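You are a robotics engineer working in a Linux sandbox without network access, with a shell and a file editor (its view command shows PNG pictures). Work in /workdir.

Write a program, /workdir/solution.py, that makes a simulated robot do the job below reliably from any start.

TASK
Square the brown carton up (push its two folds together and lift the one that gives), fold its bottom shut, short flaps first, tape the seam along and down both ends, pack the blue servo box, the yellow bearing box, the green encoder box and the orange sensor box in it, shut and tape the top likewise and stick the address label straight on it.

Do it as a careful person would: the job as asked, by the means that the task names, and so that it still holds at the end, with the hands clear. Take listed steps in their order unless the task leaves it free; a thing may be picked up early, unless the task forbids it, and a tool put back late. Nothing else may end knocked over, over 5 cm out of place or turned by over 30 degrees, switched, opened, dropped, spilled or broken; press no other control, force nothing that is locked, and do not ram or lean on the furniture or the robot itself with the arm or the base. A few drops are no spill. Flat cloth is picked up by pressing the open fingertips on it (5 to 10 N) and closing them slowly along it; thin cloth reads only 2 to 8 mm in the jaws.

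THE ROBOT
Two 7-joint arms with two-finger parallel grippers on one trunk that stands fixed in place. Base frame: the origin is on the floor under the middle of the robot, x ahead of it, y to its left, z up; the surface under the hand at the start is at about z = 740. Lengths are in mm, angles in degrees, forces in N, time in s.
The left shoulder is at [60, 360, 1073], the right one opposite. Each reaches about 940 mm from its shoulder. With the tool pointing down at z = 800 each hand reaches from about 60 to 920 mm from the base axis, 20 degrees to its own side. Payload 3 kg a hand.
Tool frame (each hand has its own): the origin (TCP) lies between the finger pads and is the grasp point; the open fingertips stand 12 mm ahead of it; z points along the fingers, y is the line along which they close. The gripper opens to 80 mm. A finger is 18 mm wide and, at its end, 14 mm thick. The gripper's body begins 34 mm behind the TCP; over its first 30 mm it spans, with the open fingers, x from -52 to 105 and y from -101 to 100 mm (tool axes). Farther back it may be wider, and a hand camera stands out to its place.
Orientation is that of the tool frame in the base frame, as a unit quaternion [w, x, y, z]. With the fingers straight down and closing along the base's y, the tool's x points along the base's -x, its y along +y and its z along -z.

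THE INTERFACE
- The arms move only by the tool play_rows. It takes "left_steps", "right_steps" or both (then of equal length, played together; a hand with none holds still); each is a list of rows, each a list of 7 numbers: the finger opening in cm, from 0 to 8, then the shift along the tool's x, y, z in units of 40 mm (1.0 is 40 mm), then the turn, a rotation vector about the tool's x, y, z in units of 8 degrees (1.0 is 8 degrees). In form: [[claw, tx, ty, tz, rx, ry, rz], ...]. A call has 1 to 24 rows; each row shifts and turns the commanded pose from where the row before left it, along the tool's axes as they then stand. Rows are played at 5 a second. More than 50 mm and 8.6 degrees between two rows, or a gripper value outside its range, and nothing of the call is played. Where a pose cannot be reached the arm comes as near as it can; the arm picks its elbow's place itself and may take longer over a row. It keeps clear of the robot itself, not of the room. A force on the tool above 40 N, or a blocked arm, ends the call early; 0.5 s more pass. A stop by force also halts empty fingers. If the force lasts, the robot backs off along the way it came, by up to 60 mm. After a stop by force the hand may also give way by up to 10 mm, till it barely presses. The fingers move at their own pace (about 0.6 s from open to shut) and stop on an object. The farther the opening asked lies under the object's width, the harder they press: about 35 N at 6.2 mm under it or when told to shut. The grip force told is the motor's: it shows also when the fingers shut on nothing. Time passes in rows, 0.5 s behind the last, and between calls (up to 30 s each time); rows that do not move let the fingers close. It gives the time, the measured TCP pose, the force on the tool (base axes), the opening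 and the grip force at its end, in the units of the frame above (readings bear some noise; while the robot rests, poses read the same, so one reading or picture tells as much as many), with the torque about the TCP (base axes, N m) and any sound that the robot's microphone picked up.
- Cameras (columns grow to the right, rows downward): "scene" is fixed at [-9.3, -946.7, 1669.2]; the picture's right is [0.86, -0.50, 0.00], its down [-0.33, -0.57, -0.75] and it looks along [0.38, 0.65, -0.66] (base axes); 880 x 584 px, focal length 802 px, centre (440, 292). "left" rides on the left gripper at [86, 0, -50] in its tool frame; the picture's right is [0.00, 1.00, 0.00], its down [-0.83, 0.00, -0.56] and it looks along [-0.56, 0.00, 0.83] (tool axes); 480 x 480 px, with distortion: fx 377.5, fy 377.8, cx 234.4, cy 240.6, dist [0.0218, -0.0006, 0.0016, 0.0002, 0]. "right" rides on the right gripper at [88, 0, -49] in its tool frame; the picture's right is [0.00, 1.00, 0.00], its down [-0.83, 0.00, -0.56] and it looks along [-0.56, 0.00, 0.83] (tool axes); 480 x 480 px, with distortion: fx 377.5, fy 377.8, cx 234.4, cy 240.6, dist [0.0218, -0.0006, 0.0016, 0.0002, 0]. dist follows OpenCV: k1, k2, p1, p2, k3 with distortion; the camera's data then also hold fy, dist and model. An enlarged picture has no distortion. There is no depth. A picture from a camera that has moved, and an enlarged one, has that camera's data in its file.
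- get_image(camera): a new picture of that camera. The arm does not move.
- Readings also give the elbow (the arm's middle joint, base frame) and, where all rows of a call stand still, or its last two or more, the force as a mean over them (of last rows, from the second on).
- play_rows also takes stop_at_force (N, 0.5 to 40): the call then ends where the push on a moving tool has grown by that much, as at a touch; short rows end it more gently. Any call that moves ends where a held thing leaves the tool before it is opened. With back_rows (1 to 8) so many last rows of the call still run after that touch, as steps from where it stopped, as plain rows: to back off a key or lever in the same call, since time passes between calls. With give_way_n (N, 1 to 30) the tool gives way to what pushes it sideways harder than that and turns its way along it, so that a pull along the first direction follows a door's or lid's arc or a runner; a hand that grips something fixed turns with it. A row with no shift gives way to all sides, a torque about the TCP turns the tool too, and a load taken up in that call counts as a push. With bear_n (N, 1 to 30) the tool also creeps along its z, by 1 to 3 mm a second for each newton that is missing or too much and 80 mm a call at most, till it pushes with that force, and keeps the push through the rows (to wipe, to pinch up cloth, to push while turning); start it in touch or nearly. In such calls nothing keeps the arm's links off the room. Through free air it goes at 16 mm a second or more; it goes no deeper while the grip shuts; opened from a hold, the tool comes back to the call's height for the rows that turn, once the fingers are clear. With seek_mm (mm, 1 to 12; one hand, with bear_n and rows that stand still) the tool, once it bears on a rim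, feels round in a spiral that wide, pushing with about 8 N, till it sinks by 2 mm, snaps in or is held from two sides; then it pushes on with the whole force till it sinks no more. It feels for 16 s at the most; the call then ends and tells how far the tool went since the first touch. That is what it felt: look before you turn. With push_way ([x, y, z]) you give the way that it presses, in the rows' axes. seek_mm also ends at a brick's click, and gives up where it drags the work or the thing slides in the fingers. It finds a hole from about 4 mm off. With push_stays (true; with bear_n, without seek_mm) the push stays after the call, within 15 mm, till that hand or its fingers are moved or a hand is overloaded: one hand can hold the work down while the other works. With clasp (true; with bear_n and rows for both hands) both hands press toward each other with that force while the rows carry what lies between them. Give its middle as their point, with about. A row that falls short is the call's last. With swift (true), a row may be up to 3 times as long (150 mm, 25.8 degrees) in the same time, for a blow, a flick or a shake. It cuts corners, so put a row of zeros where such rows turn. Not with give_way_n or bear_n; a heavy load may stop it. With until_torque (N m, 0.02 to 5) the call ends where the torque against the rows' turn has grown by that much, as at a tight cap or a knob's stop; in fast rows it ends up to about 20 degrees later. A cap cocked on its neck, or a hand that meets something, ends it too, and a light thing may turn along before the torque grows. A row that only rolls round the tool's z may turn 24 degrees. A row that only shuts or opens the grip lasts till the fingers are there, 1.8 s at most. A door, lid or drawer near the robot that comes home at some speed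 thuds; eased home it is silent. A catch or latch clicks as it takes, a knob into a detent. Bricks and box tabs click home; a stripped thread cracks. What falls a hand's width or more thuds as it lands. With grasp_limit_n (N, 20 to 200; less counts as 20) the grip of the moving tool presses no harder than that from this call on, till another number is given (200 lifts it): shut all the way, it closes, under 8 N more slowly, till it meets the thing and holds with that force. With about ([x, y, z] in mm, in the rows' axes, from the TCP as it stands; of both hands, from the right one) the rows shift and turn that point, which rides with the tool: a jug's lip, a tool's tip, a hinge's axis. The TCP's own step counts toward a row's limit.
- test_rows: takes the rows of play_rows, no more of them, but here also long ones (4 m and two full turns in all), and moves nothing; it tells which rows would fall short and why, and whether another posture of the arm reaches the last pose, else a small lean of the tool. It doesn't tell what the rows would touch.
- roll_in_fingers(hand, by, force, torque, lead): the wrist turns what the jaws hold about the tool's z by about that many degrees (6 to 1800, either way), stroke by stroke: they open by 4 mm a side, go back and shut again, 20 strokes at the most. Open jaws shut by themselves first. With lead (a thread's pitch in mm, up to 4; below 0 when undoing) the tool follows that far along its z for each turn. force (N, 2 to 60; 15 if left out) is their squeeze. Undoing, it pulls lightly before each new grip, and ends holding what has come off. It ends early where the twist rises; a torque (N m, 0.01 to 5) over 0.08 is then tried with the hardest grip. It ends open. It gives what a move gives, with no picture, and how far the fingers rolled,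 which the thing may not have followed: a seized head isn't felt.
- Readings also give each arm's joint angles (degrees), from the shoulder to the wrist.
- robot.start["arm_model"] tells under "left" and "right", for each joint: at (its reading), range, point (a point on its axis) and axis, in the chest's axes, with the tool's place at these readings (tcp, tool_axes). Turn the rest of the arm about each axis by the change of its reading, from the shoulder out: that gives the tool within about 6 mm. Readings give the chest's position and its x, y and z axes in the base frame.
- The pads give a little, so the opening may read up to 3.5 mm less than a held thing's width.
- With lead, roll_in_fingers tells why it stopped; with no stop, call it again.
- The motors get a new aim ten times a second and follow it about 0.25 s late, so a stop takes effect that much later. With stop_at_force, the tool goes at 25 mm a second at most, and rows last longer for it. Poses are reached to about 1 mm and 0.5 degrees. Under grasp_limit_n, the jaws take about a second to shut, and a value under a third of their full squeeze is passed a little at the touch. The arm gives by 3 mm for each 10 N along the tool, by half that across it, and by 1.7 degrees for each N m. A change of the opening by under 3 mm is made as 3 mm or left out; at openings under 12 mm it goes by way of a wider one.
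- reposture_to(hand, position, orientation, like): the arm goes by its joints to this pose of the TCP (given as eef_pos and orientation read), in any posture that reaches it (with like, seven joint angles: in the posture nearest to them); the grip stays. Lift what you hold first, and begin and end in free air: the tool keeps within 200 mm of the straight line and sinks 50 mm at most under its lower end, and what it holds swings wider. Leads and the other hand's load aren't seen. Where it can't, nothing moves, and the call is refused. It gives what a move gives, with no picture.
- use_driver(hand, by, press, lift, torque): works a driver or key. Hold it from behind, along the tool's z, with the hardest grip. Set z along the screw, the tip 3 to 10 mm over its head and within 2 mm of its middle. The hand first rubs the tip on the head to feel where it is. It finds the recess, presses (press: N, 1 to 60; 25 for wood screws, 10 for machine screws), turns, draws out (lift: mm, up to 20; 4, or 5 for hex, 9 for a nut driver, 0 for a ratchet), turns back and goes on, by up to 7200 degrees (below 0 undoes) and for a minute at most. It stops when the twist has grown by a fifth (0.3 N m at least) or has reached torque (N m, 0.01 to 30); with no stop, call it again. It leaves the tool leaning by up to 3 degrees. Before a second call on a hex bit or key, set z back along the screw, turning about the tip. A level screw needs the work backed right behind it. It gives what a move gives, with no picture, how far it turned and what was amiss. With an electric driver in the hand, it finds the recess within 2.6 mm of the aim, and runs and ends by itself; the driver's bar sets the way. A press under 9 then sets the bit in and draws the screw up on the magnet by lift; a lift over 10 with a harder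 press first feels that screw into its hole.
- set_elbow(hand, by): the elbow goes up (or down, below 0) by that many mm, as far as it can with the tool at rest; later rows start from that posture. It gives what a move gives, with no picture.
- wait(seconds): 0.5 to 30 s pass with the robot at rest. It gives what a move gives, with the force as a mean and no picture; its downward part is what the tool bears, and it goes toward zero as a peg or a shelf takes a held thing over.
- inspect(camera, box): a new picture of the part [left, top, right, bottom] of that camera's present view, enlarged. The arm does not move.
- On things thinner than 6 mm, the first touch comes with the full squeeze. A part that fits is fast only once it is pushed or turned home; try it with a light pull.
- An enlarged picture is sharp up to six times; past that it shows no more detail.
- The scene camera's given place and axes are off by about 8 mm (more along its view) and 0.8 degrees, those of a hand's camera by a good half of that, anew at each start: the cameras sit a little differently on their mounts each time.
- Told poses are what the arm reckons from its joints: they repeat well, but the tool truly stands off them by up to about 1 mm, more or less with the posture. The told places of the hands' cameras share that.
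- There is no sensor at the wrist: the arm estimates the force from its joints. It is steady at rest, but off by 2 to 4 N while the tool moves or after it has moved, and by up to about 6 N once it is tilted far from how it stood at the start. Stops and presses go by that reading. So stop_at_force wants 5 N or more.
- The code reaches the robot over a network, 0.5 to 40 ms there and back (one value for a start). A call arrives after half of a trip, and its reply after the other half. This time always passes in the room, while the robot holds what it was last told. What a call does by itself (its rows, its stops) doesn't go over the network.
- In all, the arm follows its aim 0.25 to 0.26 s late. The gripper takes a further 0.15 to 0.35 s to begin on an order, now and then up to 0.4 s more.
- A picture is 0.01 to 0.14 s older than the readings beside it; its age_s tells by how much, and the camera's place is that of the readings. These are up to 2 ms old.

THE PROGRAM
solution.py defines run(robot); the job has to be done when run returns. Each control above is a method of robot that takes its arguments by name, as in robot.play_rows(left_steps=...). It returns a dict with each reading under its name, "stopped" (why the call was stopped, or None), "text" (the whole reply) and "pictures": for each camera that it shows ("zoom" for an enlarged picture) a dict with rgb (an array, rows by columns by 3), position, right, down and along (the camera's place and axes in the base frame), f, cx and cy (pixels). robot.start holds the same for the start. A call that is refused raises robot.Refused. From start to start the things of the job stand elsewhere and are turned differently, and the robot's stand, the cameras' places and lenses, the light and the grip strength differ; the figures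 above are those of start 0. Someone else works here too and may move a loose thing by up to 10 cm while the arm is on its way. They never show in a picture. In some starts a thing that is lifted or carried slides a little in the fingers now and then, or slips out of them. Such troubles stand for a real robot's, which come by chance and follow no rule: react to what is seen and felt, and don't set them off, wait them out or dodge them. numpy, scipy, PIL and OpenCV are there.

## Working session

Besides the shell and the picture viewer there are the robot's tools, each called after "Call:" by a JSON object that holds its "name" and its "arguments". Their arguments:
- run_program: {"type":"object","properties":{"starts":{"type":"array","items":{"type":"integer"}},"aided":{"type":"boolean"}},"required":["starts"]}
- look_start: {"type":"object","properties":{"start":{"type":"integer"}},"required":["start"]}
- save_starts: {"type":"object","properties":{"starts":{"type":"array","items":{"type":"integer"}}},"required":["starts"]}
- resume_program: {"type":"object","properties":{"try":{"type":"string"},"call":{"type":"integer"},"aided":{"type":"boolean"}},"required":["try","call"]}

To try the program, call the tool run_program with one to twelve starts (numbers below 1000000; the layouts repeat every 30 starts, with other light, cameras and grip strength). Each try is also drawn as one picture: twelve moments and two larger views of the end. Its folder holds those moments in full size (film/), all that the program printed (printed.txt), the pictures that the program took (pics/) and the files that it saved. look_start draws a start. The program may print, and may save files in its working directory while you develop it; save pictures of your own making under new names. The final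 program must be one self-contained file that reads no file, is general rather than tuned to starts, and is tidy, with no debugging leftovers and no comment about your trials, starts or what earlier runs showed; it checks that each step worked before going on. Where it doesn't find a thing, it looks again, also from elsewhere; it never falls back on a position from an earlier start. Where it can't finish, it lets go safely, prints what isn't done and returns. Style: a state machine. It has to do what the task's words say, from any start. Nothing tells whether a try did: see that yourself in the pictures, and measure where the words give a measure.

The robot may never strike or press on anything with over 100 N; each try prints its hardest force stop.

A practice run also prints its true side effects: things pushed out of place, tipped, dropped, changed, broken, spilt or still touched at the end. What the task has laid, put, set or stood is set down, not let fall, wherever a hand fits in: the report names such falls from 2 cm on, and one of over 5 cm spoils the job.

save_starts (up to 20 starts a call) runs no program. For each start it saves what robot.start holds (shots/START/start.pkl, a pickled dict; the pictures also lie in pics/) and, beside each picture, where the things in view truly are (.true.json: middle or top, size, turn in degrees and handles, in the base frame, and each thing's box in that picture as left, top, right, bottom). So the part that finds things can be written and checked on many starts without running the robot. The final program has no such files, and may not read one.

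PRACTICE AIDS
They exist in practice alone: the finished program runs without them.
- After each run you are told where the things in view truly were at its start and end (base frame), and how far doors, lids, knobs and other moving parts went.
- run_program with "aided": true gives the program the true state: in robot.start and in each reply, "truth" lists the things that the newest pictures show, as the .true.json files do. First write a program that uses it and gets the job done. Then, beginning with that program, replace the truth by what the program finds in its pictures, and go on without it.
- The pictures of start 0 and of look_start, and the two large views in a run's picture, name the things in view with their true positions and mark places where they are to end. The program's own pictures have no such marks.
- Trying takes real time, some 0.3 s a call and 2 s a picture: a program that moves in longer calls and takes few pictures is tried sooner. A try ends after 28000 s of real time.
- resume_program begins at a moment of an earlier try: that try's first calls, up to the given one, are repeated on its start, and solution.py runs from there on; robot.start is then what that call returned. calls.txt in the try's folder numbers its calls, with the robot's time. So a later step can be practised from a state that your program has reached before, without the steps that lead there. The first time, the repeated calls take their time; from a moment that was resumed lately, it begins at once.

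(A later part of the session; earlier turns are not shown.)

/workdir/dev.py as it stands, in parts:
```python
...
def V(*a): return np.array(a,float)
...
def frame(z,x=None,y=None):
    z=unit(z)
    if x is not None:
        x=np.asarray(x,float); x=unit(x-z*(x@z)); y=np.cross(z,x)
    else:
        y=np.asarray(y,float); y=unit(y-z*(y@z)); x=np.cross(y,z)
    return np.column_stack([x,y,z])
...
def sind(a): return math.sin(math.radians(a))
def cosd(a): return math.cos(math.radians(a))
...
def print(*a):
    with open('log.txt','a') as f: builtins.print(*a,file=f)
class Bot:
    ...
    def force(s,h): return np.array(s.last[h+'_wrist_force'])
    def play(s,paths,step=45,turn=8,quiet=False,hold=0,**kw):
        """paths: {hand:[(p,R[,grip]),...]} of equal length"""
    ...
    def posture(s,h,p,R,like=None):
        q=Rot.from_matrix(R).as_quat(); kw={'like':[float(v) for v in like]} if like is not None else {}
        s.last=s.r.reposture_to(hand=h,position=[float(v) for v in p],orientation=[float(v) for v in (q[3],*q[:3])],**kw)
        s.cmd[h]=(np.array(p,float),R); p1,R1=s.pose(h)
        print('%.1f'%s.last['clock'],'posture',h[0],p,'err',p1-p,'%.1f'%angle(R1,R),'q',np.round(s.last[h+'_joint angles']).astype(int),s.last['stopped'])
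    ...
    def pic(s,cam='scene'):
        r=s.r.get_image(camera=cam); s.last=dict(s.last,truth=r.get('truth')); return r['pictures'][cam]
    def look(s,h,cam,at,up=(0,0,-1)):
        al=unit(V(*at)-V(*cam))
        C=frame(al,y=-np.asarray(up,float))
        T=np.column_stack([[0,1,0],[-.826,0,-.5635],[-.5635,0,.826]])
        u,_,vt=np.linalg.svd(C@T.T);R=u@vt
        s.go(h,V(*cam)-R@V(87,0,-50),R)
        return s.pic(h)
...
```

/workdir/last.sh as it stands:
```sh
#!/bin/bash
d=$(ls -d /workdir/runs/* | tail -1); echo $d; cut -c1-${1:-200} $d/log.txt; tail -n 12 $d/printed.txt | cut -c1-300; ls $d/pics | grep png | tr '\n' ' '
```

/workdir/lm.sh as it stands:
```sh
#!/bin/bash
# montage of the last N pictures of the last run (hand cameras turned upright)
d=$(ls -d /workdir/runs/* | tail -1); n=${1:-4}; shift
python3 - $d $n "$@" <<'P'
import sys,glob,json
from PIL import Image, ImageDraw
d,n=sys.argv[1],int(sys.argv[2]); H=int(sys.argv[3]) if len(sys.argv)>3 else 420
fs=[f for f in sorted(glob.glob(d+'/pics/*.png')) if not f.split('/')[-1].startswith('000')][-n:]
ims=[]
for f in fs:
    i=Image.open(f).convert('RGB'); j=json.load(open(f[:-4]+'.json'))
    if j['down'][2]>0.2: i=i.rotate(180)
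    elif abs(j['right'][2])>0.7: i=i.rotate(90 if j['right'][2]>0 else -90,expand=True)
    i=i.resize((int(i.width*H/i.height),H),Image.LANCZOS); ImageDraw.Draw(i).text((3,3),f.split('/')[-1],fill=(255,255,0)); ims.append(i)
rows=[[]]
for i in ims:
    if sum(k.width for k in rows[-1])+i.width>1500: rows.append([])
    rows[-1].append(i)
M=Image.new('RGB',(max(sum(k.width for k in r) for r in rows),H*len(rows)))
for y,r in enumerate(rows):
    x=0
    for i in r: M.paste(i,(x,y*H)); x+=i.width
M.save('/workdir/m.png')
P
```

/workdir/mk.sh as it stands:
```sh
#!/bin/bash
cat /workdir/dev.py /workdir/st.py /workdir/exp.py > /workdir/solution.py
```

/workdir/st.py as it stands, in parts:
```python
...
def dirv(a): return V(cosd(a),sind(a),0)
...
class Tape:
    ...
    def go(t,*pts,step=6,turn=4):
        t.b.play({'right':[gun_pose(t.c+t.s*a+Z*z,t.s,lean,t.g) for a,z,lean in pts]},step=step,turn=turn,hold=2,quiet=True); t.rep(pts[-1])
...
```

```bash
cd /workdir && ./last.sh 170; ./lm.sh 6 480
```

```text
/workdir/runs/047_start0
672.1 posture r [ 480. -520. 1080.] err [ 0.2  0.3 -0.4] 0.2 q [-10 -18 -10 136  -4  61 -18] None
674.4 posture l [ 480.  330. 1050.] err [ 0.1 -0.3 -0.3] 0.1 q [  6 -21  -2 144  -1  57   5] None
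677.4 r [ 450. -150. 1080.] err [-0.3  0.4  0.2] 0.3 F [-0.4 -0.4 -0.8] op 59.9 q [ 22 -18   6 137   2  62 -63]
679.3 r [482.3 119.6 964.7] err [-0.8  0.2  0.2] 0.3 F [ 0.9 -0.5  1.3] op 39.8 q [ 28  17  23 122 -93  31  24]
680.5 r [496.7 123.2 851.3] err [-0.9  0.5  0.2] 0.3 F [ 0.9 -2.   1. ] op 39.8 q [  31   32   20  115 -110   34   39]
682.0 r [525.5 130.4 824.5] err [-0.3 -0.1 -0.3] 0.2 F [ 1.5 -0.6  0.5] op 39.8 q [  30   39   19  109 -112   34   39]
685.3 l [578.  304.1 919.5] err [ 0.6 -0.6  0.1] 0.3 F [0.4 0.1 1.4] op 39.8 q [  14   17  -21  122   49   68 -140]
before [([556.0, 138.0, 815.0], -76.0, 0, [50.0, 75.0, 0.0], [815.0, 816.0])] [ 2.  -0.8  0. ]
jaw right 0 -> 0.4 34.7 None
pinched [([553.0, 138.0, 832.0], -76.0, 42, [50.0, 75.0, 0.0], [815.0, 849.0])] [ 1.9 -1.2 16.2]
688.2 r [518.3 128.6 846.2] err [-0.2  0.3 -0.4] 0.2 F [ 0.6 -0.9 -1.3] op 0.4 q [  30   35   20  111 -110   33   37]
peel 1 [([551.0, 136.0, 830.0], -76.0, 22, [50.0, 75.0, 0.0], [815.0, 845.0])] [ 0.6 -0.9 -1.3]
690.6 r [507.5 125.9 881.3] err [-0.1  0.3 -0.6] 0.2 F [ 2.7 -0.6 -0.1] op 0.4 q [  30   30   20  115 -105   33   34]
peel 2 [([534.0, 132.0, 854.0], -76.0, 46, [50.0, 75.0, 0.0], [828.0, 881.0])] [ 2.7 -0.6 -0.1]
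692.8 r [496.7 123.2 911.3] err [-1.1 -0.3 -0.4] 0.2 F [ 2.9  0.5 -0.6] op 0.4 q [  29   25   22  118 -101   32   31]
peel 3 [([522.0, 129.0, 884.0], -76.0, 45, [50.0, 75.0, 0.0], [858.0, 911.0])] [ 2.9  0.5 -0.6]
418_scene.png 419_scene.png 427_left.png 429_left.png 431_left.png 433_left.png 435_left.png 436_right.png 
```

View /workdir/m.png

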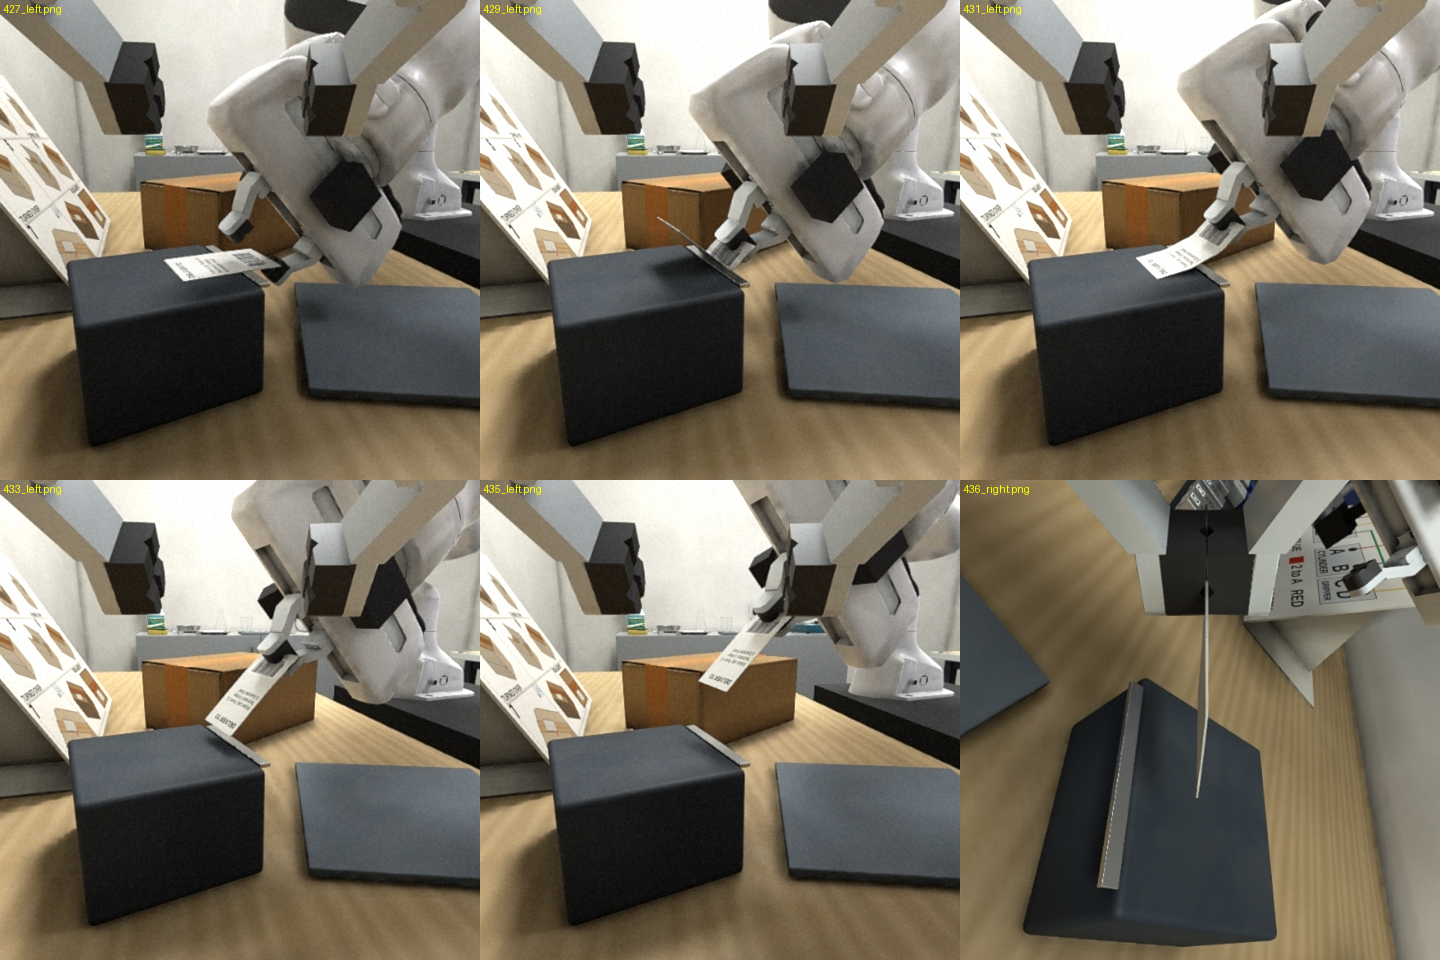

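```bash
cd /workdir
tail -1 runs/047_start0/calls.txt; cat > exp.py <<'E'
def lab(b,tag): print(tag,[(t['centre'],t['yaw'],t['tilt'],t['foot_top_z']) for t in b.last['truth'] if t['name']=='address label'],b.force('right'))
def pinch_frame(d,pitch,side=1): return frame(d*cosd(pitch)-Z*sind(pitch),x=side*np.cross(d,Z))
def run(robot):
    b=Bot(robot); b.pic(); c,a=V(487,-175,845.5),36
    s=dirv(a); n=np.cross(s,Z); M=c+n*42; F=M+37.5*s; print('target',M)
    def at(u,z,p=70,g=0):
        R=pinch_frame(s,p); up=s*sind(p)+Z*cosd(p)
        return F-s*u+Z*z-12*R[:,2]+up*g/2,R,g
    b.go('right',V(490,110,1000)); b.posture('right',*at(20,130)[:2]); 
    b.look('left',M-n*230+s*60+Z*70,M+Z*20); lab(b,'above')
    def step(*pts,**kw):
        b.play({'right':[at(*p) for p in pts]},step=5,turn=4,hold=1,quiet=True); b.pic('left'); lab(b,pts[-1])
    step((19,55)); step((30,49),(40,40)); step((48,27),(53,10))
    step((53,10,70,20)); step((60,10,70,20),(70,12,70,20))
    step((70,60,70,20))
E
./mk.sh
```

```text
369 692.8 s get_image
```

Call:
{"name": "resume_program", "arguments": {"try": "047_start0", "call": 369, "aided": true}}

```text
start 0: the program ran to its end; ended at 715 s after 17 calls; force stops 0; side effects: none; picture: runs/048_start0/film.png
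truly, at the start (base frame, mm): blue servo box middle [451.0, 172.0, 769.0], turned -107.0 degrees; brown carton inside top [358.0, -162.0, 823.0], turned -86.0 degrees; yellow bearing box middle [423.0, 81.0, 763.0], turned -107.0 degrees; green encoder box middle [368.0, 197.0, 766.0], turned -107.0 degrees; orange sensor box middle [341.0, 106.0, 767.0], turned -107.0 degrees; address label middle [556.0, 138.0, 815.0], turned -76.0 degrees; label feeder middle [600.0, 149.0, 777.0], turned -76.0 degrees; picking board middle [391.0, 143.0, 744.0], turned -107.0 degrees; brown carton back top flap middle [506.0, -312.0, 751.0], turned to 0.0 degrees (shut 90.0, open 0.0); brown carton right top flap middle [504.0, -342.0, 745.0], turned to -0.0 degrees (shut 90.0, open 0.0); brown carton back wall middle [415.0, -318.0, 751.0], turned to 178.0 degrees (shut 90.0, open 0.0); brown carton right wall middle [417.0, -349.0, 745.0], turned to 2.0 degrees (shut 90.0, open 0.0); carton leaflet middle [782.0, -169.0, 873.0], turned -86.0 degrees; red tape gun middle [435.0, -515.0, 769.0], turned -2.0 degrees; brown carton front top flap middle [494.0, -152.0, 742.0], turned to 0.0 degrees (shut 90.0, open 0.0); brown carton left top flap middle [488.0, -122.0, 748.0], turned to 0.0 degrees (shut 90.0, open 0.0)
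truly, at the end (base frame, mm): brown carton middle [439.0, -110.0, 792.0], turned 36.0 degrees; address label middle [515.0, -208.0, 845.0], turned -54.0 degrees; brown carton back top flap middle [512.0, -209.0, 843.0], turned to 90.2 degrees (shut 90.0, open 0.0); brown carton left top flap middle [430.0, -218.0, 839.0], turned to 90.0 degrees (shut 90.0, open 0.0); brown carton front top flap middle [463.0, -142.0, 843.0], turned to 90.3 degrees (shut 90.0, open 0.0); brown carton right top flap middle [545.0, -133.0, 839.0], turned to 90.1 degrees (shut 90.0, open 0.0); brown carton back wall middle [536.0, -241.0, 792.0], turned to 90.2 degrees (shut 90.0, open 0.0); brown carton left wall middle [397.0, -242.0, 792.0], turned to 89.8 degrees (shut 90.0, open 0.0); brown carton right wall middle [578.0, -109.0, 792.0], turned to 89.8 degrees (shut 90.0, open 0.0); picking board middle [391.0, 143.0, 744.0], turned -107.0 degrees; carton leaflet middle [782.0, -169.0, 873.0], turned -86.0 degrees; label feeder middle [600.0, 149.0, 777.0], turned -76.0 degrees; red tape gun middle [435.0, -514.0, 769.0], turned -2.0 degrees
truly, parts that move: brown carton back top flap turns from 90 (shut) to 0 (open) degrees: 0 at the start, 0 to 90.2 on the way, 90.2 at the end; brown carton right top flap turns from 90 (shut) to 0 (open) degrees: -0 at the start, -0 to 90.1 on the way, 90.1 at the end; brown carton back wall turns from 90 (shut) to 0 (open) degrees: 178 at the start, 90.2 to 178 on the way, 90.2 at the end; brown carton right wall turns from 90 (shut) to 0 (open) degrees: 2 at the start, 2 to 89.8 on the way, 89.8 at the end; brown carton front top flap turns from 90 (shut) to 0 (open) degrees: 0 at the start, 0 to 90.3 on the way, 90.3 at the end; brown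 carton left top flap turns from 90 (shut) to 0 (open) degrees: 0 at the start, 0 to 90 on the way, 90 at the end; brown carton left wall turns from 90 (shut) to 0 (open) degrees: 89.8 at the start, 89.8 to 89.8 on the way, 89.8 at the end
```

```bash
cd /workdir && ./last.sh 170; ./lm.sh 6 480
```

```text
/workdir/runs/048_start0
target [ 511.7 -209.   845.5]
694.0 r [ 490.  110. 1000.] err [ 0.2 -0.7 -0.3] 0.1 F [ 1.8 -0.1  0.5] op 0.4 q [ 26  12  23 123 -87  29  18]
697.8 posture r [ 522.5 -201.1  986.8] err [0.1 0.2 0.5] 0.2 q [  62  -13  -46  150   -7   20 -104] None
700.9 l [460.5 -78.3 939.7] err [0.7 1.5 0.5] 0.1 F [2.8 0.6 0.6] op 39.8 q [  47   13    4  127  105   12 -118]
above [([534.0, -194.0, 950.0], -54.0, 72, [914.0, 986.0])] [ 0.4 -0.8  0.2]
(19, 55) [([538.0, -191.0, 878.0], -54.0, 57, [845.0, 912.0])] [ 1.  -1.2  1.4]
(40, 40) [([528.0, -199.0, 871.0], -54.0, 44, [845.0, 897.0])] [1.5 0.7 1.9]
(53, 10) [([522.0, -203.0, 857.0], -54.0, 0, [845.0, 869.0])] [1.8 1.7 5.2]
(53, 10, 70, 20) [([520.0, -204.0, 860.0], -54.0, 30, [845.0, 876.0])] [2.2 0.  0.9]
(70, 12, 70, 20) [([515.0, -208.0, 845.0], -54.0, 0, [845.0, 845.0])] [-0.4  0.8 -0.1]
(70, 60, 70, 20) [([515.0, -208.0, 845.0], -54.0, 0, [845.0, 845.0])] [-0.5 -0.3  0.3]
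437_right.png 438_scene.png 442_left.png 444_left.png 446_left.png 448_left.png 450_left.png 452_left.png 454_left.png 
```

View /workdir/m.png

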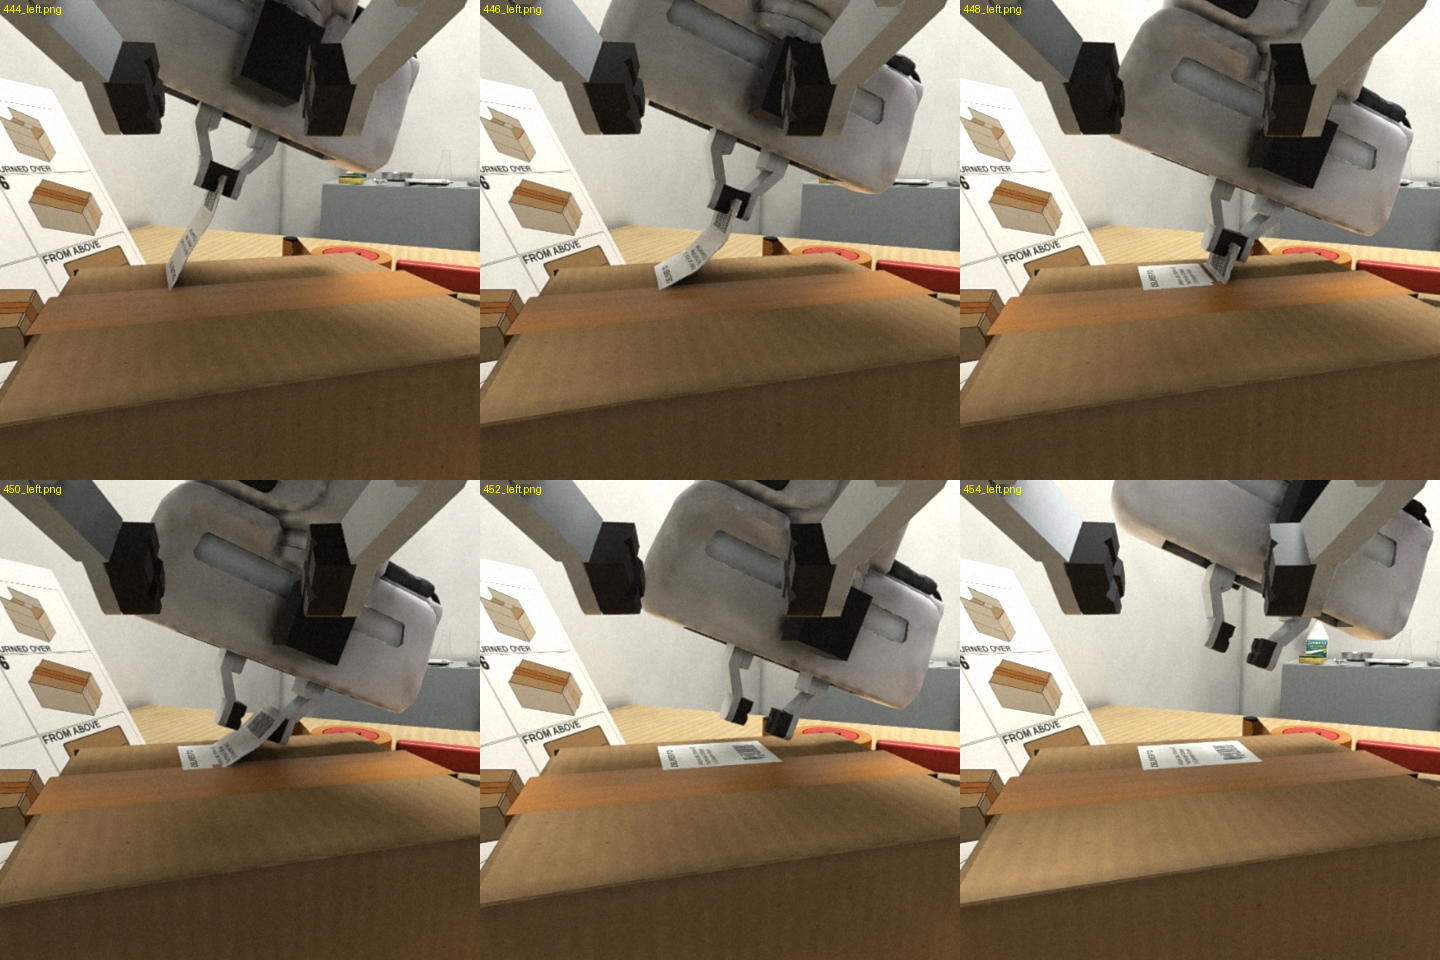

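```bash
cd /workdir && wc -l *.py && cat dev.py
```

```text
   50 base0.py
   34 cam.py
  102 dev.py
   15 exp.py
    9 k1.py
   14 k2.py
   16 k3.py
   56 kin.py
   14 mont.py
  352 solution.py
  235 st.py
    9 tab.py
   14 tab2.py
   18 tab3.py
  938 total
import numpy as np, math
from scipy.spatial.transform import Rotation as Rot
np.set_printoptions(precision=1,suppress=True,linewidth=200)
def V(*a): return np.array(a,float)
X,Y,Z=np.eye(3)
def unit(v): 
    v=np.asarray(v,float); return v/np.linalg.norm(v)
def frame(z,x=None,y=None):
    z=unit(z)
    if x is not None:
        x=np.asarray(x,float); x=unit(x-z*(x@z)); y=np.cross(z,x)
    else:
        y=np.asarray(y,float); y=unit(y-z*(y@z)); x=np.cross(y,z)
    return np.column_stack([x,y,z])
def rot(axis,deg): return Rot.from_rotvec(unit(axis)*math.radians(deg)).as_matrix()
def down(yaw=0): return rot([0,0,1],yaw)@frame([0,0,-1],x=[-1,0,0])
def angle(R0,R1): return np.degrees(np.linalg.norm(Rot.from_matrix(R0.T@R1).as_rotvec()))
def sind(a): return math.sin(math.radians(a))
def cosd(a): return math.cos(math.radians(a))
HANDS=('left','right')
import builtins
def print(*a):
    with open('log.txt','a') as f: builtins.print(*a,file=f)
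class Bot:
    def __init__(s,robot):
        s.r=robot; s.last=robot.start
        s.grip={h:(0 if s.last[h+'_gripper_force']>10 else s.last[h+'_opening']) for h in HANDS}
        s.cmd={h:s.pose(h) for h in HANDS}
    def sync(s,h):
        p,R=s.pose(h); s.cmd[h]=(p,R)
    def pose(s,h):
        q=s.last[h+'_orientation']
        return np.array(s.last[h+'_eef_pos'],float),Rot.from_quat([q[1],q[2],q[3],q[0]]).as_matrix()
    def force(s,h): return np.array(s.last[h+'_wrist_force'])
    def play(s,paths,step=45,turn=8,quiet=False,hold=0,**kw):
        """paths: {hand:[(p,R[,grip]),...]} of equal length"""
        cur={h:s.cmd[h] for h in paths}; bad=False
        rows={h:[] for h in paths}
        for k in range(len(next(iter(paths.values())))):
            n=1
            for h in paths:
                p,R=paths[h][k][:2]
                if R is None: R=cur[h][1]
                n=max(n,math.ceil(np.linalg.norm(p-cur[h][0])/step-1e-6),math.ceil(angle(cur[h][1],R)/turn-1e-6))
            for h in paths:
                w=paths[h][k]; p,R=np.array(w[0],float),w[1]
                p0,R0=cur[h]
                if R is None: R=R0
                if len(w)>2 and w[2] is not None: s.grip[h]=w[2]
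                rv=Rot.from_matrix(R0.T@R).as_rotvec(); Rc=R0
                for i in range(n):
                    d=Rc.T@(p-p0)/n
                    rows[h].append([float(v) for v in (min(8,max(0,s.grip[h]/10)),*(d/40),*(np.degrees(rv)/n/8))])
                    Rc=Rc@Rot.from_rotvec(rv/n).as_matrix()
                cur[h]=(p,R)
        for h in paths: rows[h]+=[[rows[h][-1][0],0,0,0,0,0,0]]*hold
        N=len(rows[h])
        for i in range(0,N,24):
            s.last=s.r.play_rows(**{h+'_steps':rows[h][i:i+24] for h in paths},**kw)
            for k in s.last:
                if 'reach' in k or 'short' in k: print('  !!',k,s.last[k]); bad=True
                elif not k.startswith(('left','right','chest')) and k not in('clock','stopped','text','pictures','truth','stops so far') and not k.startswith('hardest'): print('  ??',k,s.last[k])
            if s.last['stopped']: print('  stopped:',s.last['stopped'][:150]); bad=True; break
        for h in paths:
            s.cmd[h]=cur[h]
            if bad or 'bear_n' in kw or 'give_way_n' in kw: s.sync(h)
        if not quiet:
            for h in paths:
                p1,R1=s.pose(h)
                print('%.1f'%s.last['clock'],h[0],cur[h][0],'err',p1-cur[h][0],'%.1f'%angle(R1,cur[h][1]),'F',s.force(h),'op',s.last[h+'_opening'],'q',np.round(s.last[h+'_joint angles']).astype(int))
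        return s.last
    def go(s,h,p,R=None,grip=None,**kw):
        return s.play({h:[(np.array(p,float),R,grip)]},**kw)
    def rel(s,h,d,R=None,grip=None,**kw):
        return s.go(h,s.cmd[h][0]+np.array(d,float),R,grip,**kw)
    def jaw(s,h,g,**kw):
        s.grip[h]=g
        s.last=s.r.play_rows(**{h+'_steps':[[g/10,0,0,0,0,0,0]]},**kw)
        print('jaw',h,g,'->',s.last[h+'_opening'],s.last[h+'_gripper_force'],s.last['stopped'])
    def posture(s,h,p,R,like=None):
        q=Rot.from_matrix(R).as_quat(); kw={'like':[float(v) for v in like]} if like is not None else {}
        s.last=s.r.reposture_to(hand=h,position=[float(v) for v in p],orientation=[float(v) for v in (q[3],*q[:3])],**kw)
        s.cmd[h]=(np.array(p,float),R); p1,R1=s.pose(h)
        print('%.1f'%s.last['clock'],'posture',h[0],p,'err',p1-p,'%.1f'%angle(R1,R),'q',np.round(s.last[h+'_joint angles']).astype(int),s.last['stopped'])
    def wait(s,t): s.last=s.r.wait(seconds=t)
    def pic(s,cam='scene'):
        r=s.r.get_image(camera=cam); s.last=dict(s.last,truth=r.get('truth')); return r['pictures'][cam]
    def look(s,h,cam,at,up=(0,0,-1)):
        al=unit(V(*at)-V(*cam))
        C=frame(al,y=-np.asarray(up,float))
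        T=np.column_stack([[0,1,0],[-.826,0,-.5635],[-.5635,0,.826]])
        u,_,vt=np.linalg.svd(C@T.T);R=u@vt
        s.go(h,V(*cam)-R@V(87,0,-50),R)
        return s.pic(h)
    def truth(s): return {t['name'].replace('brown carton ',''):t for t in s.last['truth']}
    def state(s,tag=''):
        t=s.truth()
        out=[]
        for n in sorted(t):
            if 'now' in t[n] and abs(t[n]['now'])>.5: out.append(''.join(w[0] for w in n.split())+'=%g'%t[n]['now'])
        i=t.get('inside')
        print('  STATE',tag,' '.join(out),'| inside',i and (i['top'],i['yaw']), [t['brown carton'].get(k) for k in ('centre','yaw','tilt')] if 'brown carton' in t else '')
```

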